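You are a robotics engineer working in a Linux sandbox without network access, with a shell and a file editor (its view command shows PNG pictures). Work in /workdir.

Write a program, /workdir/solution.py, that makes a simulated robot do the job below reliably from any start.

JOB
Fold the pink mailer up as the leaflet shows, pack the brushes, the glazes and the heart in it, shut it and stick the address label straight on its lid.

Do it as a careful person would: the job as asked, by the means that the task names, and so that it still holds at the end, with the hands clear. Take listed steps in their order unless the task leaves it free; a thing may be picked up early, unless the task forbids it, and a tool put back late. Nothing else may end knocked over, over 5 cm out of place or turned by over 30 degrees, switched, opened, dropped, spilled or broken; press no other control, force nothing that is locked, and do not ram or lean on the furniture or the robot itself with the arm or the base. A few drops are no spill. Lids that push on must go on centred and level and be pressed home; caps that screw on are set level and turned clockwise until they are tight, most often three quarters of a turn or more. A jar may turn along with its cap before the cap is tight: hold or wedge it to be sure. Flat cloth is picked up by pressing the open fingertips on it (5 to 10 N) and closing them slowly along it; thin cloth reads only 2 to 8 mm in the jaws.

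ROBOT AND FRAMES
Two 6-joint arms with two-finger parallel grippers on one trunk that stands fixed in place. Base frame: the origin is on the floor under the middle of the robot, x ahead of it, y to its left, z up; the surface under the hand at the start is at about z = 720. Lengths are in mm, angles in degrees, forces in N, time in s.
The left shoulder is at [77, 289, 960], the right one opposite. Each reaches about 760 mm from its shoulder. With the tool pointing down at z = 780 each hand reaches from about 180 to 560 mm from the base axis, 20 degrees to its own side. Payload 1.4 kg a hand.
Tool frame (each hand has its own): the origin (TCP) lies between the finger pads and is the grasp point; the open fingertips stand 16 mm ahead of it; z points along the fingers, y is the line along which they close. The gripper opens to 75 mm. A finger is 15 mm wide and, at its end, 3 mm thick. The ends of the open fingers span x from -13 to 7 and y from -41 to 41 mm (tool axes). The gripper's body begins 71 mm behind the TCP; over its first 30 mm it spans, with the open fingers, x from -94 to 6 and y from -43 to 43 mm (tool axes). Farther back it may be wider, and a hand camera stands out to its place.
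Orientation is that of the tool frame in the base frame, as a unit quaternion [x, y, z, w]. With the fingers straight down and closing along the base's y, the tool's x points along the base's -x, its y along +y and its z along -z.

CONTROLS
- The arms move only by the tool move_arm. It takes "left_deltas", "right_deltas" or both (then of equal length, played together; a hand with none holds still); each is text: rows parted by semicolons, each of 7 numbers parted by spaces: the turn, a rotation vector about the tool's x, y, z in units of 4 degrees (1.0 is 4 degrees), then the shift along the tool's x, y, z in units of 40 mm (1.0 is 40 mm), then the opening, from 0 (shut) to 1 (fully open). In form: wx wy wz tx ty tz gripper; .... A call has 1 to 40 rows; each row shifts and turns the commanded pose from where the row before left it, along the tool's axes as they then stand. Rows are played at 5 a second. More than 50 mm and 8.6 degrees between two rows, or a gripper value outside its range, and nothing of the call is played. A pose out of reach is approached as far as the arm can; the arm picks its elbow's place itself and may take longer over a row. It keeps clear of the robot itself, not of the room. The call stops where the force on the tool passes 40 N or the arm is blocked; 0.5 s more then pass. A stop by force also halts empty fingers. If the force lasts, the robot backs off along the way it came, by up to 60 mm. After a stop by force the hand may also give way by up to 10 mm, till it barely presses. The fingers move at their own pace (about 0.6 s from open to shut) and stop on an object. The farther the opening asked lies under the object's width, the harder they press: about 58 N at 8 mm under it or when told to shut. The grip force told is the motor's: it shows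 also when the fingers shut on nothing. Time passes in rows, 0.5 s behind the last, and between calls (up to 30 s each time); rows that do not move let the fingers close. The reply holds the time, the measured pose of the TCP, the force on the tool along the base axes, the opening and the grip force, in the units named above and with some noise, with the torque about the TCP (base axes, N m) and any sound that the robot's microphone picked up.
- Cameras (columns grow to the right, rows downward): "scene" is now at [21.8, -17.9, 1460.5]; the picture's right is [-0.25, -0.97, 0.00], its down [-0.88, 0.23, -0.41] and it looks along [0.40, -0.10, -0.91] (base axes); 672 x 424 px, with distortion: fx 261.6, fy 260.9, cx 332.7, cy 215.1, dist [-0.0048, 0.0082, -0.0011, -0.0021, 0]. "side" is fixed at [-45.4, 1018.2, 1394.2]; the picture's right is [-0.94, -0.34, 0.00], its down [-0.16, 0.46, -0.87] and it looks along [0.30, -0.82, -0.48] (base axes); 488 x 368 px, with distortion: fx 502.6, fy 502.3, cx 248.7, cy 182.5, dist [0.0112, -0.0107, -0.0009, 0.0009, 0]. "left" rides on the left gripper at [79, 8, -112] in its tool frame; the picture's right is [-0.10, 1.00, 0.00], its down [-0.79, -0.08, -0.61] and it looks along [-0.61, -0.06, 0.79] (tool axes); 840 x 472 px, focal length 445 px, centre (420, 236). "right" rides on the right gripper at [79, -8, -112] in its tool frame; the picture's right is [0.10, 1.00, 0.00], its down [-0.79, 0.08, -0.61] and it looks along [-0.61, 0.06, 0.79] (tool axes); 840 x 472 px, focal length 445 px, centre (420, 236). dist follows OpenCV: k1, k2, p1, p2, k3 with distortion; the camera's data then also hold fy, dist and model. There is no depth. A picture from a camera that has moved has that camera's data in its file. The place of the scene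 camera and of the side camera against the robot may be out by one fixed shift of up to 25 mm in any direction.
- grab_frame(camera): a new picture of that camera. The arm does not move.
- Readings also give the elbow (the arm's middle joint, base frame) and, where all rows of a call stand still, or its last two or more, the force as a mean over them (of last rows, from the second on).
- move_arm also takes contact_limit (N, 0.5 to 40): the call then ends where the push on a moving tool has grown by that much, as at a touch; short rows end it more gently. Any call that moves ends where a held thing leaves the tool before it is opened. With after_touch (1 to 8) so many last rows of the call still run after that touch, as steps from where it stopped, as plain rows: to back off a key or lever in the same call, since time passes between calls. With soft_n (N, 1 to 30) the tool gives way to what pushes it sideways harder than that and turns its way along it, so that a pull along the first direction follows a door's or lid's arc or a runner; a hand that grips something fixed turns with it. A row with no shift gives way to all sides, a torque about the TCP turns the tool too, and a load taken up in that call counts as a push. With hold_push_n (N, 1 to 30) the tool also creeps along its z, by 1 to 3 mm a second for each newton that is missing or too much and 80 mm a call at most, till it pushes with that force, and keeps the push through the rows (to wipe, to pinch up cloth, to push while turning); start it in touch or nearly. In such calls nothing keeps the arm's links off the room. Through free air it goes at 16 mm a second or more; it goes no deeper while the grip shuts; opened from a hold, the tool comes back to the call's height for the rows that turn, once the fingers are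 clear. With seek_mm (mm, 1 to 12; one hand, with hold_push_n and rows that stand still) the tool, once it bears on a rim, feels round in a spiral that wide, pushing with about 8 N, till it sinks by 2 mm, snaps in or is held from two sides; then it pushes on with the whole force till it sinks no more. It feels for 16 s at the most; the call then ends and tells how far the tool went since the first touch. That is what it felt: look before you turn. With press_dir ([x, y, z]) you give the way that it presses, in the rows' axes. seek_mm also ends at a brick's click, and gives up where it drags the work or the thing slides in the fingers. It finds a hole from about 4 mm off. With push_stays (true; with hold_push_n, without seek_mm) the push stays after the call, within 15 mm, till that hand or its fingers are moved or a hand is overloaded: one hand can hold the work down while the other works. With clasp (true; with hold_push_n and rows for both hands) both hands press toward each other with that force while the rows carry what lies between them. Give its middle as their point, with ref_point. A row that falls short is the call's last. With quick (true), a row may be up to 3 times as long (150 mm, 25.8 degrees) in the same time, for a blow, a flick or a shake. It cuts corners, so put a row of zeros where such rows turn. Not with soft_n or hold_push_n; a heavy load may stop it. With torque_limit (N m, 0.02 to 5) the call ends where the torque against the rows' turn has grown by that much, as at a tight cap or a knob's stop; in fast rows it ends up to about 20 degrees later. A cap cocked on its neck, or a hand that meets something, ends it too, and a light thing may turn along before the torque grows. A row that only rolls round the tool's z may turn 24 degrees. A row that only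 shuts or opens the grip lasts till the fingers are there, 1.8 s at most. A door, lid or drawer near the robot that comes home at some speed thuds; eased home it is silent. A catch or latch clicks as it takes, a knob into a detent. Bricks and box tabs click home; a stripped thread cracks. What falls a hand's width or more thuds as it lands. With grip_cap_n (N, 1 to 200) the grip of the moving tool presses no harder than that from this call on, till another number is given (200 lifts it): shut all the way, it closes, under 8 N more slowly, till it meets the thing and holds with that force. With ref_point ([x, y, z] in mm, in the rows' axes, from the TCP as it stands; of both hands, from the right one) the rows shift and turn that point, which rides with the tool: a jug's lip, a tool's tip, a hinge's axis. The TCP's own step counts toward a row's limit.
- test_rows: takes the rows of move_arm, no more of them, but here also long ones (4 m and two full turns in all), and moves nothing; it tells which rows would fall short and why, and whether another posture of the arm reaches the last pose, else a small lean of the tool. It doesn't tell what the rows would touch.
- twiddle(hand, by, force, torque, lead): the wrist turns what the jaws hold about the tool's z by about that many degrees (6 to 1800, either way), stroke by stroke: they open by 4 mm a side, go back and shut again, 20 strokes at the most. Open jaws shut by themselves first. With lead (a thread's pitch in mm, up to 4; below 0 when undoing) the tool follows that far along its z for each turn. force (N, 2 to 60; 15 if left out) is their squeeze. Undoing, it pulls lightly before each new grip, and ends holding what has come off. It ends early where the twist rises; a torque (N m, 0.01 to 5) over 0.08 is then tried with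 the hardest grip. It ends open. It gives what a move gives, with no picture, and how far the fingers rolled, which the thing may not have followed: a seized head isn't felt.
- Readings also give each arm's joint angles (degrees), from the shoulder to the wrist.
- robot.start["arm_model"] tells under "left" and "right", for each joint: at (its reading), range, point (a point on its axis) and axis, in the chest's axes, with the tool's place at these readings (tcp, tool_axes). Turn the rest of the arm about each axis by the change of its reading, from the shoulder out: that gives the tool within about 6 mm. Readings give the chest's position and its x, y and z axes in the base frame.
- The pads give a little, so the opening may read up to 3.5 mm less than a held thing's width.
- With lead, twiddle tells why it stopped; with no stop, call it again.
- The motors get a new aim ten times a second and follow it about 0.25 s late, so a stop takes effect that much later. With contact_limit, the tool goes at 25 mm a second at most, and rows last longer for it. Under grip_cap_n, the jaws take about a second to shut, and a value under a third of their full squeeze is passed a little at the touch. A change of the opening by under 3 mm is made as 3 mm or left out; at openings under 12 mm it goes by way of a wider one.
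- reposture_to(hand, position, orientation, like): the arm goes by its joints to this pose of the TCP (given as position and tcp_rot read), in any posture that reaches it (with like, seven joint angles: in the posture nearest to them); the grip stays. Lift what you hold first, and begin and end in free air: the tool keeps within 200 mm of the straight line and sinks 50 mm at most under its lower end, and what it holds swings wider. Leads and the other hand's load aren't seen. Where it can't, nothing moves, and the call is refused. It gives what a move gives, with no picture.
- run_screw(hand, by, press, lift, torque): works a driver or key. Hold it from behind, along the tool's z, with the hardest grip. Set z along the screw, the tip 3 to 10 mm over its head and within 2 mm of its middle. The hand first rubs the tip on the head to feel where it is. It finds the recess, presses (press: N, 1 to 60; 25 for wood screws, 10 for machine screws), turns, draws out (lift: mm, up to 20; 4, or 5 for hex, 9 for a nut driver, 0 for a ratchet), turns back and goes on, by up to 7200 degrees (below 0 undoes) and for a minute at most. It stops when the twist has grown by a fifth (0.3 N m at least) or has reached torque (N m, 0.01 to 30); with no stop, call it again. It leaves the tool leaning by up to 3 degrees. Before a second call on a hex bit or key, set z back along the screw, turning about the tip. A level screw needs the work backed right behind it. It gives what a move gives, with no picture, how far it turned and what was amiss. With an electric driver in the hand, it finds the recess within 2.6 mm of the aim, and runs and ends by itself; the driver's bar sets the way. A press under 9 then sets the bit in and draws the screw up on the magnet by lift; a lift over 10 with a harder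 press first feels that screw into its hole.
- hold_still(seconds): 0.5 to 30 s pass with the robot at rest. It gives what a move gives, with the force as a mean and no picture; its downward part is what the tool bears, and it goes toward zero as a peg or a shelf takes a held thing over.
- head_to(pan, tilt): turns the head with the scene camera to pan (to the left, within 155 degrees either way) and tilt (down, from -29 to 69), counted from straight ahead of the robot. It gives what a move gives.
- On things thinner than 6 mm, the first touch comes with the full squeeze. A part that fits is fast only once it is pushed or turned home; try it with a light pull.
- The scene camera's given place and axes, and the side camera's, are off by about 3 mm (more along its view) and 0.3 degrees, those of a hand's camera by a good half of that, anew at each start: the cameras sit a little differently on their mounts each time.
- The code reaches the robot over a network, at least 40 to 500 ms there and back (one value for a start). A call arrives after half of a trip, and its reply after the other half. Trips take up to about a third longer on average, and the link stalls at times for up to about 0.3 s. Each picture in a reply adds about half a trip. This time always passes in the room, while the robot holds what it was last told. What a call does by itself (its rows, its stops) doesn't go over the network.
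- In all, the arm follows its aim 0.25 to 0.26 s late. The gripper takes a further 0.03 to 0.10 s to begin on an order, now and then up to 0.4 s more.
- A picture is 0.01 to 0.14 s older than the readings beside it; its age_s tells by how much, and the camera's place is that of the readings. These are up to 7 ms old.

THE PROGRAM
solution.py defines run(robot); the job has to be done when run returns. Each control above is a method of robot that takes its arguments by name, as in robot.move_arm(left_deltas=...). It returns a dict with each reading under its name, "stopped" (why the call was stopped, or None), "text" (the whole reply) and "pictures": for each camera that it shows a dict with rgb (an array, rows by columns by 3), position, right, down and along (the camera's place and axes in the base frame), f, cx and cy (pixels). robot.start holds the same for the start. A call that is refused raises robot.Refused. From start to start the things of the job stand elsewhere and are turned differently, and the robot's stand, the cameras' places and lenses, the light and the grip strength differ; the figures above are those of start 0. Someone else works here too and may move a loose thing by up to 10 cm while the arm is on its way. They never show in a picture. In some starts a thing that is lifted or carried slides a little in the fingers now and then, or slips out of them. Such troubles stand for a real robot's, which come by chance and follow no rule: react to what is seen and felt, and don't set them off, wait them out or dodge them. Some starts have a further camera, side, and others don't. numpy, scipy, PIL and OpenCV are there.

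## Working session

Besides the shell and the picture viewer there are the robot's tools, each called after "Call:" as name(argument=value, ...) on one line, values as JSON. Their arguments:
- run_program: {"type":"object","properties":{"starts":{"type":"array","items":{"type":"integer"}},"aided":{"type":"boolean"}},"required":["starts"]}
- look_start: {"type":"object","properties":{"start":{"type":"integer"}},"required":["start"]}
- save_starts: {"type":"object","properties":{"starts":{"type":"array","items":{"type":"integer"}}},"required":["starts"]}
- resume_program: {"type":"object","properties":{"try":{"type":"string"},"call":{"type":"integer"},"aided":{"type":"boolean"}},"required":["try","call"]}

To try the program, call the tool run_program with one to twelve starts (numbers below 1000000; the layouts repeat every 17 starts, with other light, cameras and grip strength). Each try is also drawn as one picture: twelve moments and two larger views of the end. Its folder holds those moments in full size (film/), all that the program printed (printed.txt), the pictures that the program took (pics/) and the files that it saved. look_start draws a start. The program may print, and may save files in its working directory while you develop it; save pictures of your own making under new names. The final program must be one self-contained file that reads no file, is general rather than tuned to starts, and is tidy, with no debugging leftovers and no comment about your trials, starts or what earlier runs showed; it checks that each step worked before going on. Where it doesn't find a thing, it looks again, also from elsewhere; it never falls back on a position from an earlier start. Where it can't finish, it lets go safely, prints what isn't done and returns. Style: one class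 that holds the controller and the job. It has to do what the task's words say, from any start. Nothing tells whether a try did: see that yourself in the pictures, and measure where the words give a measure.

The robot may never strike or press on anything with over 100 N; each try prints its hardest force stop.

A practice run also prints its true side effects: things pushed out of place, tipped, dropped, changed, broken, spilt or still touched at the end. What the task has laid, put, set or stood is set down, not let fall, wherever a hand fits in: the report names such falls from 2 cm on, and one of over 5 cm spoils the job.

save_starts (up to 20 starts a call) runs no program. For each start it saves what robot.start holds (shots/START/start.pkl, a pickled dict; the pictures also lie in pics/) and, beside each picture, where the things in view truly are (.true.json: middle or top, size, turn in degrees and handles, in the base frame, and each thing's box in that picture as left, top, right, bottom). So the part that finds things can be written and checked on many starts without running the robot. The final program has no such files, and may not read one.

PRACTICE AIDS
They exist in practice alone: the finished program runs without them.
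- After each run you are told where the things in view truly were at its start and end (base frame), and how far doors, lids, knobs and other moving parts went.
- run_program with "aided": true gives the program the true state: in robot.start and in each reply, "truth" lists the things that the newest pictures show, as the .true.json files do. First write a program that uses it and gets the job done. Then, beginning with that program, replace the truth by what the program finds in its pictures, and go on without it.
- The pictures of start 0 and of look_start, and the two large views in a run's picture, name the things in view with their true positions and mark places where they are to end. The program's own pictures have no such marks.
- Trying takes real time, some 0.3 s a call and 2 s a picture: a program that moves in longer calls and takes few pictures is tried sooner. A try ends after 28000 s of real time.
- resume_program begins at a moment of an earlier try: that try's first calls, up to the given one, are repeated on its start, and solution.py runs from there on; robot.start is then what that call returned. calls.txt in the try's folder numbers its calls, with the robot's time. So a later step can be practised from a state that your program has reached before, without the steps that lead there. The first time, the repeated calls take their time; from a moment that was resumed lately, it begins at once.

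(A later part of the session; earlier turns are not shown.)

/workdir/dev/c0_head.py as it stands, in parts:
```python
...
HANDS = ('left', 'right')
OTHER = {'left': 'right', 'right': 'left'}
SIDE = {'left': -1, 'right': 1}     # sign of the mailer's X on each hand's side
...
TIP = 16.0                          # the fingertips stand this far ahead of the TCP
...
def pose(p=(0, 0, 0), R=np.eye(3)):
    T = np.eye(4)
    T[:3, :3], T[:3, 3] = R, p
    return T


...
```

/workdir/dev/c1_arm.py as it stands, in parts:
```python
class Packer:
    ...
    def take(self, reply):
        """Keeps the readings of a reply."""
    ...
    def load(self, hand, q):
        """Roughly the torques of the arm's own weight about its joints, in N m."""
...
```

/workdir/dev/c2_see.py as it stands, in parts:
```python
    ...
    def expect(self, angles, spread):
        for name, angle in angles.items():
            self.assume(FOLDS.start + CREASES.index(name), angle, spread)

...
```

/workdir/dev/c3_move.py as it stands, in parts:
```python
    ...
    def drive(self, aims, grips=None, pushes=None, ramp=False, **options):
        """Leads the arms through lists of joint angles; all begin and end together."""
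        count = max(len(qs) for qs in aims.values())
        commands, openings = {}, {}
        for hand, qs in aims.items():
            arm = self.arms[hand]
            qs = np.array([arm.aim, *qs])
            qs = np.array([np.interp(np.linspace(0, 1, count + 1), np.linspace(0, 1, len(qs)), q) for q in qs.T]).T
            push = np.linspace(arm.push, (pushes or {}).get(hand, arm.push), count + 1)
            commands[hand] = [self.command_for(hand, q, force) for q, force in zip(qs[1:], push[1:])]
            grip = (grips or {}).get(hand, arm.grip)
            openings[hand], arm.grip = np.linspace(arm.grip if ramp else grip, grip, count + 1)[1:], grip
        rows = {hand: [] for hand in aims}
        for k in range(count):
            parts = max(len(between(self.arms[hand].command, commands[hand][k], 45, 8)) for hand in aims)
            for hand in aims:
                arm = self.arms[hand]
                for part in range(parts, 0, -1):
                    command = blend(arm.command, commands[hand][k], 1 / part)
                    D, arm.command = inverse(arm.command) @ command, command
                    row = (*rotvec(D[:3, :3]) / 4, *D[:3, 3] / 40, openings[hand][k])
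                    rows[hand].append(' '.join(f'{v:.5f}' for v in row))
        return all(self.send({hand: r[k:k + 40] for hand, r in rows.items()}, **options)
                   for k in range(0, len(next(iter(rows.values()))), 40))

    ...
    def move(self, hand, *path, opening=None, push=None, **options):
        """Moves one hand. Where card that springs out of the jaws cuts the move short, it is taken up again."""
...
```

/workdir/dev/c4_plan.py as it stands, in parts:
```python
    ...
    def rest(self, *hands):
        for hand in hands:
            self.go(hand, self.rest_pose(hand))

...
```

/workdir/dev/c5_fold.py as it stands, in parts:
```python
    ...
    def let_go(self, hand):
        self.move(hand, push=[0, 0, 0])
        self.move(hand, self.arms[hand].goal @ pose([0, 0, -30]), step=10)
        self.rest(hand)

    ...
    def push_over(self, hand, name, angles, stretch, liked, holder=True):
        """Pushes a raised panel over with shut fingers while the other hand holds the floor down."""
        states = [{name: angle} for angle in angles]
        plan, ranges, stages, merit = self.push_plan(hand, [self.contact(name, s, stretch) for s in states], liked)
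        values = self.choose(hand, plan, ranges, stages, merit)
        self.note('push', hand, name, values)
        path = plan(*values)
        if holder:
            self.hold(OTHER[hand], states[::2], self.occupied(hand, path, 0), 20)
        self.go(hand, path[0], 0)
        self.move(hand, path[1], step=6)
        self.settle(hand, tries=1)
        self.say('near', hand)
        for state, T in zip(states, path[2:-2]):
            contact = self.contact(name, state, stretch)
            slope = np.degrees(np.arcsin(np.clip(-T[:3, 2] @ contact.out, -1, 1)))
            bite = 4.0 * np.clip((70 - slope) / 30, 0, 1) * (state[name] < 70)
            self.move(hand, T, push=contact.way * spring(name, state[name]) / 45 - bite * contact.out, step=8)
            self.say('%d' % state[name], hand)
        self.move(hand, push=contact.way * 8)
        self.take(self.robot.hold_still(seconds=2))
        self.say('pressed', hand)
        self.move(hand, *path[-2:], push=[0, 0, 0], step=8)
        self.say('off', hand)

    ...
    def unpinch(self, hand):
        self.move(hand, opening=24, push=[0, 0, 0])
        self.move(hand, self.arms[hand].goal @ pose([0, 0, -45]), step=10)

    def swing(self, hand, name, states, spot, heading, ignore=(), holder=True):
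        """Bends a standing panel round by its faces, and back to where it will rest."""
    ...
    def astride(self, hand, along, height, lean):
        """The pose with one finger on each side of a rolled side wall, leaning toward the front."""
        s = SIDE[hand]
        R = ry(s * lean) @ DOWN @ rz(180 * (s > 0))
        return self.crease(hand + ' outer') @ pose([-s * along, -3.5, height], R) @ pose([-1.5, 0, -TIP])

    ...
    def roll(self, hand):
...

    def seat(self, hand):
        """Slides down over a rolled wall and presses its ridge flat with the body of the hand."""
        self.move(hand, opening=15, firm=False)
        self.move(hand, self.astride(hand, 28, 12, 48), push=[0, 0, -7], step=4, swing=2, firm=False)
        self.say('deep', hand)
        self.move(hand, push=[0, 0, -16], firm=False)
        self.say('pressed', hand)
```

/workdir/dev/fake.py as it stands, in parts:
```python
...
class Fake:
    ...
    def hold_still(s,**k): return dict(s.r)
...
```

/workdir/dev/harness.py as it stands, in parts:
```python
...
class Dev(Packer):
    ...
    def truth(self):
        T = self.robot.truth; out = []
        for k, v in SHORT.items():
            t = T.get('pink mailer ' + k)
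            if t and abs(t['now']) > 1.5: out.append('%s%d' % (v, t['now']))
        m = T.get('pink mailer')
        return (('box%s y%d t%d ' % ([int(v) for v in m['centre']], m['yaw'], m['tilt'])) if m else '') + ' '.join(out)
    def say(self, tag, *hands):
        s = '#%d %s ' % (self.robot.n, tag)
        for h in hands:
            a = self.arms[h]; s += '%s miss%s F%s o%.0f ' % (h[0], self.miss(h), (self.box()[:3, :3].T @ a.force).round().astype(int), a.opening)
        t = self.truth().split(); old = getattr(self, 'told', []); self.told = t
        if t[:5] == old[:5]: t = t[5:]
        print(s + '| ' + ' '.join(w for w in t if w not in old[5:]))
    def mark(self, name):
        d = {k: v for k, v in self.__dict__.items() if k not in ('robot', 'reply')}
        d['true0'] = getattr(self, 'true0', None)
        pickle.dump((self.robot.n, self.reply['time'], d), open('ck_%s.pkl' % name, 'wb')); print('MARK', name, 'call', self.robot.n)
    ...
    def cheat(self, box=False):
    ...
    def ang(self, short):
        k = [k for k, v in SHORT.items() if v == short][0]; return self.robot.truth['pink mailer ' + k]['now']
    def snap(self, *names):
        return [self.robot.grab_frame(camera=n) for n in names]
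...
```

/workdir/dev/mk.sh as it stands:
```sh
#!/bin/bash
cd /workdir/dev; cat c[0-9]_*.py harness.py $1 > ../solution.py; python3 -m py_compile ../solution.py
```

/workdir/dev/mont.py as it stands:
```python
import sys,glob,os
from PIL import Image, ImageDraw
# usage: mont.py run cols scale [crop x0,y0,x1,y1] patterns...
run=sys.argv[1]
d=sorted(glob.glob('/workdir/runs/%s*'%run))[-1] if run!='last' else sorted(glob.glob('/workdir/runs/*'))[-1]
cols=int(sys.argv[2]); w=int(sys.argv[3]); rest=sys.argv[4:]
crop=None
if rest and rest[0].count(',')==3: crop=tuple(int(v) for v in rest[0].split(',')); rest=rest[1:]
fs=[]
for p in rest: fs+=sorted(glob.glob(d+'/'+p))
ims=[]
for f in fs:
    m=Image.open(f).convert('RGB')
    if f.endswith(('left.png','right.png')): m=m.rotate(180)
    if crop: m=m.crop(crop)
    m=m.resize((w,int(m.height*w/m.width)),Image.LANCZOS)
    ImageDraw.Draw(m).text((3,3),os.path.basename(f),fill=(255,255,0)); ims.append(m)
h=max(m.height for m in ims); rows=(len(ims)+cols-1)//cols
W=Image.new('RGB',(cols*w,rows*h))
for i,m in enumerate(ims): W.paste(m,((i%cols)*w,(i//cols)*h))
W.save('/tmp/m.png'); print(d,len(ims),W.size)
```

```bash
cd /workdir
python3 - <<'EOF'
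p='/workdir/dev/c5_fold.py'; s=open(p).read()
s=s[:s.index('    def seat(self, hand):')]+'''    def seat(self, hand):
        """Slides down over a rolled wall, presses its ridge with the body of the hand and kneads the tabs home."""
        arm, clicks = self.arms[hand], 0
        self.move(hand, opening=15, firm=False)
        self.move(hand, self.astride(hand, 26, 22, 45), push=[0, 0, -6], step=4, swing=2, firm=False)
        self.say('mid', hand)
        self.move(hand, self.astride(hand, 28, 10, 47), step=3, firm=False)
        self.say('deep', hand)
        arm.bearing = np.array([6, 0, -55.0])
        self.move(hand, push=[0, 0, -18], firm=False)
        self.say('pressed', hand)
        after = 2
        for _ in range(10):
            for opening in (0, 13):
                self.move(hand, opening=opening, firm=False)
                clicks += self.reply['text'].count('click')
                self.say('knead', hand)
            after -= clicks > 0
            if after < 0:
                break
        return clicks > 0
'''
open(p,'w').write(s)
EOF
cat > dev/e27.py <<'EOF'
CK='/workdir/runs/038_start8/ck_end.pkl'
def experiment(j):
    j.WHY=0.6
    j.move('right', push=[0,0,0]); j.unpinch('right'); j.rest('right'); j.snap('scene'); j.cheat(True); print(j.truth())
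    for o in (13,0,13,0): j.move('left', opening=o, firm=False); j.say('k','left')
    j.move('left', push=[0,0,-8], firm=False); j.say('k','left'); j.mark('left_done')
    j.roll('right'); j.mark('sq2'); print(j.seat('right')); j.snap('scene','right'); print(j.truth())
    for h in HANDS:
        j.arms[h].bearing=np.array([1.5,0,TIP]); j.move(h, opening=30, push=[0,0,0], firm=False); j.move(h, pose([0,0,70])@j.arms[h].goal, step=10); j.rest(h)
    j.snap('scene'); j.cheat(True); print(j.truth()); j.mark('tray')
EOF
bash dev/mk.sh e27.py
```

```text
(no output)
```

Call:
resume_program(try="038_start8", call=288, aided=true)

```text
start 8: the program ran to its end; ended at 682 s after 56 calls; force stops 1, the hardest at 54 N; side effects: none; picture: runs/039_start8/film.png
truly, at the start (base frame, mm): pink mailer middle [375.0, -1.0, 721.0], turned -76.0 degrees; brushes middle [533.0, 399.0, 738.0], turned -58.0 degrees; pink mailer inside top [379.0, 0.0, 723.0], turned -76.0 degrees; glazes middle [471.0, 357.0, 739.0], turned -53.0 degrees; heart middle [419.0, 298.0, 738.0], turned -62.0 degrees; address label middle [413.0, -312.0, 795.0], turned -116.0 degrees; label feeder middle [453.0, -332.0, 757.0], turned -116.0 degrees; pink mailer left inner wall middle [326.0, 192.0, 721.0], turned to 0.0 degrees (shut 90.0, open 0.0); pink mailer left wall top middle [334.0, 159.0, 721.0], turned to -0.0 degrees (shut 90.0, open 0.0); pink mailer left outer wall middle [343.0, 125.0, 721.0], turned to -0.0 degrees (shut 90.0, open 0.0); pink mailer left back ear middle [432.0, 139.0, 721.0], turned to 0.0 degrees (shut 90.0, open 0.0); pink mailer left front ear middle [259.0, 94.0, 721.0], turned to -0.0 degrees (shut 90.0, open 0.0); goods board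 middle [471.0, 357.0, 725.0], turned -56.0 degrees; pink mailer right inner wall middle [425.0, -194.0, 721.0], turned to 0.0 degrees (shut 90.0, open 0.0); pink mailer right front ear middle [319.0, -140.0, 721.0], turned to -0.0 degrees (shut 90.0, open 0.0); pink mailer left lid wing middle [523.0, 151.0, 721.0], turned to 0.0 degrees (shut 90.0, open 0.0)
truly, at the end (base frame, mm): pink mailer middle [384.0, -18.0, 721.0], turned -101.0 degrees; brushes middle [533.0, 399.0, 738.0], turned -58.0 degrees; pink mailer inside top [388.0, -18.0, 723.0], turned -101.0 degrees; glazes middle [471.0, 357.0, 739.0], turned -53.0 degrees; heart middle [419.0, 298.0, 738.0], turned -62.0 degrees; address label middle [413.0, -312.0, 795.0], turned -116.0 degrees; label feeder middle [453.0, -332.0, 757.0], turned -116.0 degrees; goods board middle [471.0, 357.0, 725.0], turned -56.0 degrees; pink mailer right inner wall middle [350.0, -193.0, 752.0], turned to 58.5 degrees (shut 90.0, open 0.0); pink mailer right lid wing middle [426.0, -138.0, 842.0], turned to -1.3 degrees (shut 90.0, open 0.0); pink mailer right wall top middle [352.0, -179.0, 722.0], turned to 10.0 degrees (shut 90.0, open 0.0); pink mailer right outer wall middle [359.0, -145.0, 722.0], turned to 0.3 degrees (shut 90.0, open 0.0); pink mailer right front ear middle [333.0, -108.0, 751.0], turned to 81.0 degrees (shut 90.0, open 0.0); pink mailer right back ear middle [399.0, -117.0, 753.0], turned to 89.5 degrees (shut 90.0, open 0.0); pink mailer left wall top middle [403.0, 76.0, 784.0], turned to 91.5 degrees (shut 90.0, open 0.0); pink mailer left front ear middle [371.0, 82.0, 751.0], turned to 89.5 degrees (shut 90.0, open 0.0)
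truly, parts that move: pink mailer left inner wall turns from 90 (shut) to 0 (open) degrees: 0 at the start, 0 to 109.8 on the way, 97.5 at the end; pink mailer left wall top turns from 90 (shut) to 0 (open) degrees: -0 at the start, -0 to 93 on the way, 91.5 at the end; pink mailer left outer wall turns from 90 (shut) to 0 (open) degrees: -0 at the start, -0 to 90.4 on the way, 89.6 at the end; pink mailer left back ear turns from 90 (shut) to 0 (open) degrees: 0 at the start, 0 to 0 on the way, 0 at the end; pink mailer left front ear turns from 90 (shut) to 0 (open) degrees: -0 at the start, -0 to 90.8 on the way, 89.5 at the end; pink mailer right inner wall turns from 90 (shut) to 0 (open) degrees: 0 at the start, 0 to 106.8 on the way, 58.5 at the end; pink mailer right front ear turns from 90 (shut) to 0 (open) degrees: -0 at the start, -0 to 88.4 on the way, 81 at the end; pink mailer left lid wing turns from 90 (shut) to 0 (open) degrees: 0 at the start, 0 to 0.7 on the way, 0.7 at the end
_done call 298
roll right [ 7.7 19.5 41.2 16.9 56. ] room 0.77
#302 roll 0 r miss[ 6.5  1.3 -0.9] F[ 4 -1  5] o0 | box[379, -17, 722] y-98 t0 ro-1 ri15
#303 roll 1 r miss[ 2.7 -1.4 -2.1] F[ 1  0 -1] o0 | box[379, -16, 722] y-98 t1 ro8 rt9 ri35
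#304 roll 2 r miss[ 4.6 -1.7 -5.1] F[ 1  0 -1] o39 | box[380, -16, 725] y-97 t2 lo90 lt93 ro13 rt23 ri57
#305 roll 3 r miss[12.6  6.9 -6.1] F[6 0 4] o70 | box[381, -15, 723] y-97 t1 lo89 rt25 ri66
#306 roll 4 r miss[-0.5  4.1  1.3] F[2 0 2] o56 | rfe72 ri106
#307 roll 5 r miss[ 1.8  0.7 -2.5] F[ 0  0 -1] o48 | ro-1 rt10 ri58
#308 roll 6 r miss[ 8.5 -2.5 -7. ] F[ 1  1 -2] o34 | 
#309 roll 7 r miss[ 7.5  0.1 -3.5] F[ 0 -1  0] o21 | 
#310 roll 8 r miss[ 0.9 -0.4 -1. ] F[ 2 -2  2] o2 | box[380, -16, 722] y-97 t1 rbe89 lt92
#311 squeezed r miss[ 1.  -0.4 -1. ] F[ 1 -2  1] o2 | 
MARK sq2 call 311
#313 mid r miss[ 6.2 -0.5 -3.9] F[1 2 5] o15 | box[379, -16, 721] y-98 t0 rfe75 rbe88
#314 deep r miss[1.4 6.  3.8] F[0 2 6] o15 | rfe80
  !315 ['stopped in row 1 (right hand): the force on the tool passed its limit at 54']
#315 pressed r miss[0. 0. 0.] F[0 0 0] o15 | box[381, -16, 722] y-98 t1 rfe81
#316 knead r miss[-0.7  0.4 -0.2] F[1 0 0] o2 | box[379, -16, 722] y-98 t0 rfe88 rbe89
#317 knead r miss[-0.2 -0.9 -0.7] F[0 0 0] o13 | rfe81
#318 knead r miss[ 0.  -0.4 -0.7] F[ 0 -1  1] o2 | rfe88
#319 knead r miss[-0.6 -1.  -0.8] F[1 0 0] o13 | rfe82
#320 knead r miss[ 0.2 -0.8 -1.3] F[1 0 0] o2 | rfe88
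#321 knead r miss[-0.2 -1.1 -1.3] F[ 1 -1  0] o13 | rfe82
#322 knead r miss[-0.3 -1.2 -1.3] F[0 0 1] o2 | rfe88
#323 knead r miss[-0.4 -1.3 -1.1] F[1 0 0] o13 | rfe84
#324 knead r miss[-0.1 -1.2 -1.1] F[ 0 -1  0] o2 | rfe88
#325 knead r miss[-0.2 -1.3 -1.1] F[0 0 0] o13 | box[379, -17, 722] y-98 t0 rfe84
#326 knead r miss[-0.3 -1.3 -1.2] F[0 0 1] o2 | rfe88
#327 knead r miss[-0.  -1.2 -1.1] F[1 0 0] o13 | rfe84
#328 knead r miss[-0.1 -1.3 -1.1] F[-1 -1  1] o2 | rfe88
#329 knead r miss[-0.2 -1.3 -1.1] F[ 0 -1  0] o13 | rfe84
#330 knead r miss[-0.3 -1.3 -1.2] F[-1  0  0] o2 | rfe88
#331 knead r miss[-0.3 -1.4 -1.2] F[1 0 1] o13 | rfe82
#332 knead r miss[ 0.1 -1.1 -1.1] F[-1  0  0] o2 | rfe88
#333 knead r miss[-0.1 -1.3 -1.2] F[0 0 0] o13 | rfe84
#334 knead r miss[-0.2 -1.3 -1.2] F[0 0 1] o2 | rfe88
#335 knead r miss[-0.2 -1.4 -1.3] F[-1  0  0] o13 | rfe82
False
box[379, -17, 722] y-98 t0 F87 B88 lfe89 rfe82 rbe89 lo89 lt92 li97 rt10 ri58
box[384, -18, 721] y-101 t0 F91 B88 lfe89 rfe81 rbe89 lo89 lt91 li97 rt10 ri58
MARK tray call 344
```

```bash
cd /workdir
python3 - <<'EOF'
p='/workdir/dev/c3_move.py'; s=open(p).read()
s=s.replace('''        count = max(len(qs) for qs in aims.values())
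''','''        count = max(max(len(qs), int(np.linalg.norm((pushes or {}).get(hand, 0) - self.arms[hand].push) / 3.5) * (hand in (pushes or {})))
                    for hand, qs in aims.items())
''')
open(p,'w').write(s)
p='/workdir/dev/c5_fold.py'; s=open(p).read()
s=s.replace('''            self.say('%d' % state[name], hand)
        self.unpinch(hand)
        self.expect({name: states[-1][name]}, 5)''','''            self.say('%d' % state[name], hand)
            if state[name] == max(other[name] for other in states):
                self.take(self.robot.hold_still(seconds=4))
                self.say('held', hand)
        self.unpinch(hand)
        self.expect({name: states[-1][name]}, 5)''')
open(p,'w').write(s)
EOF
cat dev/e15.py
cat > dev/e28.py <<'EOF'
CK='/workdir/runs/039_start8/ck_left_done.pkl'
def experiment(j):
    j.WHY=0.6; j.snap('scene'); j.cheat(True); j.expect({'front':88},1); print(j.truth())
    n='right front ear'
    j.swing('right',n,[{n:a} for a in (80,110,140,162,125,92)],[(130,136,140),(-108,-104,-100)],(40,90,140),ignore=['front'],holder=False)
    j.rest('right'); j.snap('scene'); j.cheat(True); print(j.truth()); j.mark('ear')
    j.roll('right'); j.mark('sq2')
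    if j.ang('ro')<80: return
    print(j.seat('right')); j.snap('scene','right'); print(j.truth())
    for h in HANDS:
        j.arms[h].bearing=np.array([1.5,0,TIP]); j.move(h, opening=30, push=[0,0,0], firm=False); j.move(h, pose([0,0,70])@j.arms[h].goal, step=10); j.rest(h)
    j.snap('scene'); j.cheat(True); print(j.truth()); j.mark('tray')
EOF
bash dev/mk.sh e28.py
```

```text
CK='/workdir/runs/025_start8/ck_front77.pkl'
def experiment(j):
    j.WHY=0.4
    for h in HANDS:
        s=SIDE[h]; n=h+' front ear'
        j.swing(h,n,[{n:a,'front':86} for a in (35,70,100,130,158,88)],[np.sort([s*125,s*131,s*140]),(-98,-94,-90)],(45,90,135),['front'])
        j.rest(h); j.let_go(OTHER[h]); j.snap('scene'); j.cheat(True); print(j.truth())
    j.mark('ears')
    for h in HANDS:
        j.start_fold(h,h+' inner'); j.rest(h); j.snap('scene'); j.cheat(True)
    print(j.truth()); j.mark('inner15')
def DRY(j): j.expect({'left back ear':99,'right back ear':99,'front':78},1)
```

Call:
resume_program(try="039_start8", call=298, aided=true)

```text
start 8: the program ran to its end; ended at 704 s after 48 calls; force stops 0; side effects: none; picture: runs/040_start8/film.png
truly, at the start (base frame, mm): pink mailer middle [375.0, -1.0, 721.0], turned -76.0 degrees; brushes middle [533.0, 399.0, 738.0], turned -58.0 degrees; pink mailer inside top [379.0, 0.0, 723.0], turned -76.0 degrees; glazes middle [471.0, 357.0, 739.0], turned -53.0 degrees; heart middle [419.0, 298.0, 738.0], turned -62.0 degrees; address label middle [413.0, -312.0, 795.0], turned -116.0 degrees; label feeder middle [453.0, -332.0, 757.0], turned -116.0 degrees; pink mailer left inner wall middle [326.0, 192.0, 721.0], turned to 0.0 degrees (shut 90.0, open 0.0); pink mailer left wall top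 middle [334.0, 159.0, 721.0], turned to -0.0 degrees (shut 90.0, open 0.0); pink mailer left outer wall middle [343.0, 125.0, 721.0], turned to -0.0 degrees (shut 90.0, open 0.0); pink mailer left back ear middle [432.0, 139.0, 721.0], turned to 0.0 degrees (shut 90.0, open 0.0); pink mailer left front ear middle [259.0, 94.0, 721.0], turned to -0.0 degrees (shut 90.0, open 0.0); goods board middle [471.0, 357.0, 725.0], turned -56.0 degrees; pink mailer right inner wall middle [425.0, -194.0, 721.0], turned to 0.0 degrees (shut 90.0, open 0.0); pink mailer right front ear middle [319.0, -140.0, 721.0], turned to -0.0 degrees (shut 90.0, open 0.0); pink mailer left lid wing middle [523.0, 151.0, 721.0], turned to 0.0 degrees (shut 90.0, open 0.0)
truly, at the end (base frame, mm): pink mailer middle [383.0, -9.0, 721.0], turned -104.0 degrees; brushes middle [533.0, 399.0, 738.0], turned -58.0 degrees; pink mailer inside top [387.0, -10.0, 723.0], turned -104.0 degrees; glazes middle [471.0, 357.0, 739.0], turned -53.0 degrees; heart middle [419.0, 298.0, 738.0], turned -62.0 degrees; address label middle [420.0, -294.0, 795.0], turned -170.0 degrees; label feeder middle [453.0, -332.0, 757.0], turned -116.0 degrees; goods board middle [471.0, 357.0, 725.0], turned -56.0 degrees; pink mailer right lid wing middle [416.0, -131.0, 843.0], turned to -1.3 degrees (shut 90.0, open 0.0); pink mailer right wall top middle [360.0, -101.0, 785.0], turned to 89.0 degrees (shut 90.0, open 0.0); pink mailer right outer wall middle [359.0, -104.0, 753.0], turned to 89.6 degrees (shut 90.0, open 0.0); pink mailer right back ear middle [392.0, -109.0, 752.0], turned to 89.5 degrees (shut 90.0, open 0.0); pink mailer right inner wall middle [361.0, -97.0, 754.0], turned to 90.3 degrees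 (shut 90.0, open 0.0); pink mailer right front ear middle [328.0, -93.0, 752.0], turned to 89.5 degrees (shut 90.0, open 0.0); pink mailer left front ear middle [375.0, 91.0, 752.0], turned to 89.5 degrees (shut 90.0, open 0.0); pink mailer left wall top middle [407.0, 83.0, 784.0], turned to 91.8 degrees (shut 90.0, open 0.0)
truly, parts that move: pink mailer left inner wall turns from 90 (shut) to 0 (open) degrees: 0 at the start, 0 to 97.8 on the way, 88.3 at the end; pink mailer left wall top turns from 90 (shut) to 0 (open) degrees: -0 at the start, -0 to 92.9 on the way, 91.8 at the end; pink mailer left outer wall turns from 90 (shut) to 0 (open) degrees: -0 at the start, -0 to 90.1 on the way, 89.6 at the end; pink mailer left back ear turns from 90 (shut) to 0 (open) degrees: 0 at the start, 0 to 0 on the way, 0 at the end; pink mailer left front ear turns from 90 (shut) to 0 (open) degrees: -0 at the start, -0 to 89.6 on the way, 89.5 at the end; pink mailer right inner wall turns from 90 (shut) to 0 (open) degrees: 0 at the start, 0 to 135.5 on the way, 90.3 at the end; pink mailer right front ear turns from 90 (shut) to 0 (open) degrees: -0 at the start, -0 to 154.3 on the way, 89.5 at the end; pink mailer left lid wing turns from 90 (shut) to 0 (open) degrees: 0 at the start, 0 to 0.7 on the way, 0.7 at the end
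F87 B88 lfe89 rfe67 rbe91 lo89 lt92
pinch right right front ear [ 135.4 -103.4   70.8    0.2   17.    -2.3] room 1.06
#304 pinched r miss[ 0.6  0.9 -0.4] F[0 1 0] o2 | box[379, -17, 722] y-98 t0 rfe80 ri15
#305 110 r miss[ 0.6  0.5 -0.8] F[ 0 -2  0] o2 | rfe109
#306 140 r miss[ 0.  -0.  -1.4] F[ 0 -2  0] o2 | rfe140
#307 162 r miss[ 0.3  5.5 -0.8] F[-1  2  2] o2 | box[381, -16, 722] y-97 t0 F86 rfe154
#308 held r miss[ 0.2  5.9 -0.5] F[-2  1  0] o2 | box[381, -16, 722] y-97 t1
#309 125 r miss[-0.8  3.2 -0.6] F[-1  0  0] o2 | F87 rfe124
#310 92 r miss[-0.2  2.6 -1.1] F[ 0  0 -1] o2 | box[380, -16, 722] y-97 t0 rfe91
#312 off r miss[ 2.5 -1.  -2.9] F[ 1  0 -2] o24 | rfe89
box[380, -16, 722] y-97 t1 F87 B88 lfe89 rfe89 rbe91 lo89 lt92 li87 ri15
MARK ear call 314
roll right [21.9 30.  40.5 16.7 58.7] room 0.62
#318 roll 0 r miss[ 6.4 -2.2  1.7] F[  8 -11  16] o0 | box[380, -16, 723] y-97 t1 li87 ro-1 ri17
#319 roll 1 r miss[ 1.   0.  -4.8] F[1 1 0] o0 | box[381, -16, 723] y-97 t1 ro3 rt11 ri39
#320 roll 2 r miss[-0.1  0.3 -4.1] F[ 1 -1  3] o40 | ro32 rt13 ri46
#321 roll 3 r miss[ 1.7  2.8 -0.8] F[2 0 2] o70 | ro68 rt8 ri36
#322 roll 4 r miss[ 0.4  2.7 -1. ] F[ 2 -1  2] o61 | rfe90 ro90 rt10 ri39
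#323 roll 5 r miss[-1.7 11.4  8.8] F[ 3 -1  2] o49 | rt16 ri58
#324 roll 6 r miss[ 0.1 12.4  3.9] F[ 0 -1  2] o35 | box[381, -15, 722] y-97 t1 rfe89 li88 ro89 rt13 ri108
#325 roll 7 r miss[-0.3 11.6  4. ] F[ 2 -1  2] o22 | box[381, -15, 722] y-97 t0 rbe89 rt11 ri135
#326 roll 8 r miss[-2.9 11.5  5.9] F[ 2 -1  5] o13 | rfe90 rbe90 ro90 rt29 ri134
#327 squeezed r miss[-1.9 11.4  5.7] F[ 3 -2  3] o11 | rt39 ri130
MARK sq2 call 327
#329 mid r miss[-1.8 13.2 11.1] F[ 2 -2 12] o14 | box[381, -15, 721] y-97 t0 rt42 ri127
#330 deep r miss[-2.  12.3 10.4] F[ 2 -1 14] o13 | rt50 ri123
#331 pressed r miss[ 1.  12.   8.8] F[ 1 -3 24] o13 | rfe89 rbe89 ro89 rt69 ri106
#332 knead r miss[ 2.3 11.2  8.5] F[ 2 -1 24] o9 | ro90 rt72 ri107
  !333 ['heard: click, click']
#333 knead r miss[ 0.9 11.8  7.7] F[ 0 -1 21] o13 | ro89 rt80 ri98
#334 knead r miss[ 2.5 11.5  7.2] F[ 1 -1 22] o9 | rt82
#335 knead r miss[ 1.2 11.8  7. ] F[ 1 -1 21] o13 | rfe90 rbe90 ro90 rt85 ri94
#336 knead r miss[ 2.3 11.8  6.7] F[ 3 -2 22] o9 | rfe89 rbe89 rt90 ri90
#337 knead r miss[ 1.6 11.4  6.3] F[ 1  0 23] o13 | rt89 ri89
True
box[381, -15, 721] y-97 t0 F87 B88 lfe89 rfe89 rbe89 lo89 lt92 li88 ro90 rt89 ri89
box[383, -9, 721] y-104 t0 F89 B89 lfe89 rfe89 rbe89 lo89 lt91 li88 ro89 rt89 ri90
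MARK tray call 346
```

```bash
cd /workdir
python3 dev/mont.py last 1 1300 180,60,560,320 'pics/*scene.png' >/dev/null; ls runs/040_start8/pics | tail -3; python3 - <<'EOF'
from PIL import Image
import glob
f=sorted(glob.glob('/workdir/runs/040_start8/pics/*scene.png'))[-1]
Image.open(f).crop((170,50,560,310)).resize((1170,780),Image.LANCZOS).save('/tmp/m.png')
EOF
```

```text
400_right.png
407_scene.json
407_scene.png
```

View /tmp/m.png

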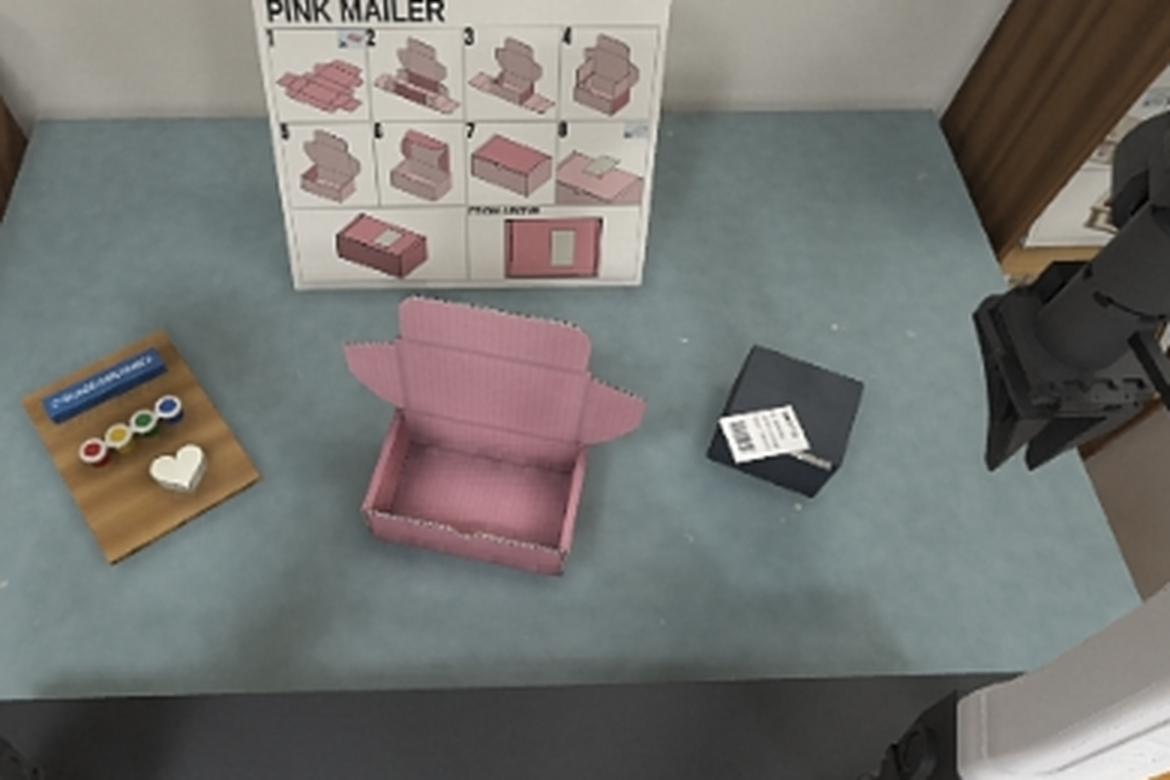

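```bash
cd /workdir && python3 - <<'EOF'
import json,glob
f=sorted(glob.glob('shots/8/pics/*scene*.true.json')+glob.glob('shots/8/*scene*.true.json'))[0]
d=json.load(open(f))
d=d if isinstance(d,list) else d.get('things',d)
for t in d:
    if 'mailer' not in t['name'] or t['name'] in('pink mailer','pink mailer inside','pink mailer lid'): print(json.dumps(t))
EOF
```

```text
{"name": "pink mailer", "centre": [375.0, -1.0, 721.0], "size": [196.0, 118.0, 3.0], "yaw": -76.0, "tilt": 0, "foot_top_z": [720.0, 723.0], "box": [292, 197, 363, 246]}
{"name": "brushes", "centre": [533.0, 399.0, 738.0], "size": [130.0, 28.0, 16.0], "yaw": -58.0, "tilt": 0, "foot_top_z": [730.0, 746.0], "box": [192, 168, 219, 189]}
{"name": "pink mailer inside", "top": [379.0, 0.0, 723.0], "size": [152.0, 91.0], "yaw": -76.0}
{"name": "glazes", "centre": [471.0, 357.0, 739.0], "size": [112.0, 26.0, 18.0], "yaw": -53.0, "tilt": 0, "foot_top_z": [730.0, 748.0], "box": [197, 184, 228, 206]}
{"name": "heart", "centre": [419.0, 298.0, 738.0], "size": [54.0, 49.0, 17.0], "yaw": -62.0, "tilt": 0, "foot_top_z": [730.0, 747.0], "box": [220, 199, 239, 215]}
{"name": "address label", "centre": [413.0, -312.0, 795.0], "size": [50.0, 76.0, 0.0], "yaw": -116.0, "tilt": 0, "foot_top_z": [795.0, 796.0], "box": [419, 183, 443, 209]}
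{"name": "label feeder", "centre": [453.0, -332.0, 757.0], "size": [120.0, 118.0, 75.0], "yaw": -116.0, "tilt": 0, "foot_top_z": [720.0, 795.0], "box": [405, 165, 458, 216]}
{"name": "goods board", "centre": [471.0, 357.0, 725.0], "size": [170.0, 240.0, 10.0], "yaw": -56.0, "tilt": 0, "foot_top_z": [720.0, 730.0], "box": [177, 163, 257, 239]}
```

```bash
cd /workdir && cat dev/fake.py dev/dry.py && python3 - <<'EOF'
import json,glob
import numpy as np
for s in range(17):
    T={}
    for f in glob.glob(f'shots/{s}/**/*.true.json',recursive=True):
        d=json.load(open(f)); d=d if isinstance(d,list) else d.get('things',d)
        for t in d: T[t['name']]=t
    o=f'{s:2d} '
    for n in ('brushes','glazes','heart','address label'):
        if n in T:
            t=T[n]; c=np.array(t['centre'][:2]); v=c-[60,300 if n!='address label' else -300]
            o+='%s(%3d,%4d) y%4d r%3d rel%4d | '%(n[:2],*c,t['yaw'],np.hypot(*v),(t['yaw']+90-np.degrees(np.arctan2(v[1],v[0]))+180)%360-180)
        else: o+=n[:2]+' ? | '
    print(o)
EOF
```

```text
"""offline stand-in robot: ideal kinematics, no physics; for syntax/planner checks"""
import pickle,json,glob,sys,time,os
exec(''.join(open(f).read() for f in sorted(glob.glob('/workdir/dev/c[0-9]_*.py')))+open('/workdir/dev/harness.py').read())
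class Fake:
    Refused=RuntimeError
    def __init__(s,n):
        s.start=pickle.load(open(f'/workdir/shots/{n}/start.pkl','rb')); s.r=dict(s.start); s.j=Packer(s)
        s.T={h:s.j.arms[h].read for h in HANDS}; s.things={}
        for f in glob.glob(f'/workdir/shots/{n}/pics/*.true.json'):
            for t in json.load(open(f))['things']: s.things[t['name']]=t
        g=s.things.get('glazes')
        if 'goods board' not in s.things and g: s.things['goods board']=dict(name='goods board',centre=g['centre'],size=[170,240,10],yaw=g['yaw'],foot_top_z=[720,730])
        l=s.things.get('address label')
        if 'label feeder' not in s.things and l: s.things['label feeder']=dict(name='label feeder',centre=apply(pose(l['centre'],rz(l['yaw'])),[0,44.8,0]),size=[120,118,75],yaw=l['yaw'],foot_top_z=[720,795])
    def move_arm(s,**k):
        for h in HANDS:
            if h+'_deltas' in k:
                for row in k[h+'_deltas'].split(';'):
                    v=np.array(row.split(),float); assert np.linalg.norm(v[:3])*4<8.6 and np.linalg.norm(v[3:6])*40<50
                    s.T[h]=s.T[h]@pose(v[3:6]*40,turn(v[:3]*4))
                q=s.j.solve(h,s.T[h])[0]
                s.r.update({h+'_joint angles':list(np.insert(q,2,0)),h+'_position':s.T[h][:3,3],h+'_tcp_rot':Rotation.from_matrix(s.T[h][:3,:3]).as_quat(),h+'_opening':v[6]*75})
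        s.r.update(stopped=None,text=''); return dict(s.r)
    def hold_still(s,**k): return dict(s.r)
    def grab_frame(s,**k): return {}
def offline(n,box=None):
    f=Fake(n); j=Dev.make(f); j.robot.truth=f.things; j.cheat(True); j.shot=lambda n:None; j.track=lambda c,**k:999; j.say=lambda *a:None
    if box: j.x[:3]=box
    j.play({h:[j.rest_pose(h)] for h in HANDS}); return j
exec(open('fake.py').read()); exec(open(sys.argv[1]).read())
for n in sys.argv[2:]:
    j=offline(int(n)); j.mark=lambda n:None; j.survey=lambda:None; j.cheat=lambda *a:None; j.pry=lambda g:True; t0=time.time()
    if 'DRY' in globals(): DRY(j)
    try: experiment(j)
    except Failed as e: print('FAILED',e)
    print('-- layout',n,'%.0fs'%(time.time()-t0))
 0 br(275, 272) y  68 r216 rel 165 | gl(346, 246) y  73 r291 rel 173 | he(424, 240) y  64 r368 rel 163 | ad(350,-489) y-108 r346 rel  15 | 
 1 br(489, 202) y  85 r440 rel-172 | gl(564, 199) y  90 r514 rel-168 | he(641, 215) y  81 r587 rel 179 | ad(478,-503) y-128 r464 rel -12 | 
 2 br(518, 297) y-175 r458 rel -84 | gl(509, 371) y-170 r454 rel -88 | he(480, 444) y-179 r444 rel-107 | ad(348,-412) y -90 r309 rel  21 | 
 3 br(257, 235) y 176 r207 rel -75 | gl(261, 310) y-179 r201 rel -91 | he(244, 387) y 172 r203 rel-123 | ad(289,-422) y -89 r259 rel  29 | 
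 4 br(341, 430) y -91 r309 rel -25 | gl(266, 429) y -86 r243 rel -28 | he(191, 407) y -95 r169 rel -44 | ad(285,-314) y-108 r225 rel -14 | 
 5 br(573, 357) y  55 r516 rel 138 | gl(636, 316) y  60 r576 rel 148 | he(711, 291) y  51 r651 rel 141 | ad(547,-490) y-121 r522 rel  -9 | 
 6 br(417, 277) y-109 r357 rel -15 | gl(345, 299) y-104 r285 rel -13 | he(267, 301) y-113 r207 rel -23 | ad(388,-496) y-112 r382 rel   8 | 
 7 br(452, 503) y  25 r441 rel  87 | gl(486, 436) y  30 r447 rel 102 | he(538, 377) y  21 r484 rel 101 | ad(422,-347) y -89 r365 rel   8 | 
 8 br(533, 399) y -58 r483 rel  20 | gl(471, 357) y -53 r414 rel  29 | he(419, 298) y -62 r359 rel  28 | ad(413,-312) y-116 r353 rel -24 | 
 9 br(416, 414) y  68 r373 rel 140 | gl(486, 389) y  73 r435 rel 151 | he(564, 382) y  64 r510 rel 144 | ad(475,-467) y -83 r447 rel  28 | 
10 br(441, 305) y -53 r381 rel  36 | gl(383, 258) y -48 r325 rel  49 | he(337, 194) y -57 r296 rel  53 | ad(380,-516) y -86 r386 rel  38 | 
11 br(416, 433) y   9 r380 rel  78 | gl(431, 360) y  14 r375 rel  94 | he(465, 289) y   5 r405 rel  96 | ad(333,-399) y-104 r290 rel   5 | 
12 br(288, 249) y  88 r233 rel-169 | gl(363, 249) y  93 r307 rel-167 | he(439, 269) y  84 r380 rel 178 | ad(373,-533) y -91 r390 rel  35 | 
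13 br(413, 155) y-143 r381 rel -30 | gl(366, 213) y-138 r318 rel -32 | he(302, 260) y-147 r245 rel -47 | ad(354,-551) y -90 r386 rel  40 | 
14 br(449, 214) y-159 r398 rel -56 | gl(420, 283) y-154 r360 rel -61 | he(373, 345) y-163 r316 rel -81 | ad(439,-459) y-124 r411 rel -11 | 
15 br(618, 430) y-110 r572 rel -33 | gl(547, 453) y-105 r510 rel -32 | he(469, 458) y-114 r438 rel -45 | ad(410,-370) y -60 r356 rel  41 | 
16 br(433, 203) y 123 r385 rel-132 | gl(494, 247) y 128 r437 rel-135 | he(544, 307) y 119 r484 rel-151 | ad(414,-475) y -96 r394 rel  20 | 
```

```bash
cd /workdir
cat > dev/e29.py <<'EOF'
CK='/workdir/runs/040_start8/ck_tray.pkl'
def experiment(j):
    j.WHY=0.6; j.snap('scene'); j.cheat(True)
    for h in HANDS:
        s=SIDE[h]; n=h+' wing'
        j.swing(h,n,[{n:a} for a in (20,50,80,110,140,110,82)],[np.sort([s*120,s*124,s*128]),(185,196,202)],np.sort([-90-s*-10,-90-s*30,-90-s*80]))
        j.rest(h); j.let_go(OTHER[h]); j.snap('scene'); j.cheat(True); print(j.truth())
    j.mark('wings')
    j.swing('right','flap',[{'flap':a,'lid':b} for a,b in ((20,0),(50,-10),(80,-20),(110,-32),(138,-42),(110,-30),(80,-18))],[(-50,0,50),(272,276,280)],(-130,-90,-50))
    j.rest('right'); j.let_go('left'); j.snap('scene'); j.cheat(True); print(j.truth()); j.mark('flap')
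TRAY={'front':89,'back':89,**{h+' '+p:90 for h in HANDS for p in ('front ear','back ear','outer','top','inner')}}
def DRY(j): j.expect(TRAY,1); j.x[:3]=383,-9,-104
EOF
cd dev && python3 dry.py e29.py 8
```

```text
pinch left left wing [-124.3  201.9  -18.3   -0.    -1.    -6.6] room 1.05
hold right [139.9  -5.9  93.6  41.3] room 1.12
box[375, -1, 721] y-76 t0 
  why right [ 124.   194.4 -127.4    0.1   -8.2   -1.9] room -0.14 4: c0.1 flap; 5: c-0.1 flap; 6: c-0.1 flap; 7: c-0.1 flap; 8: c0.2 flap
FAILED no room right
-- layout 8 8s
```

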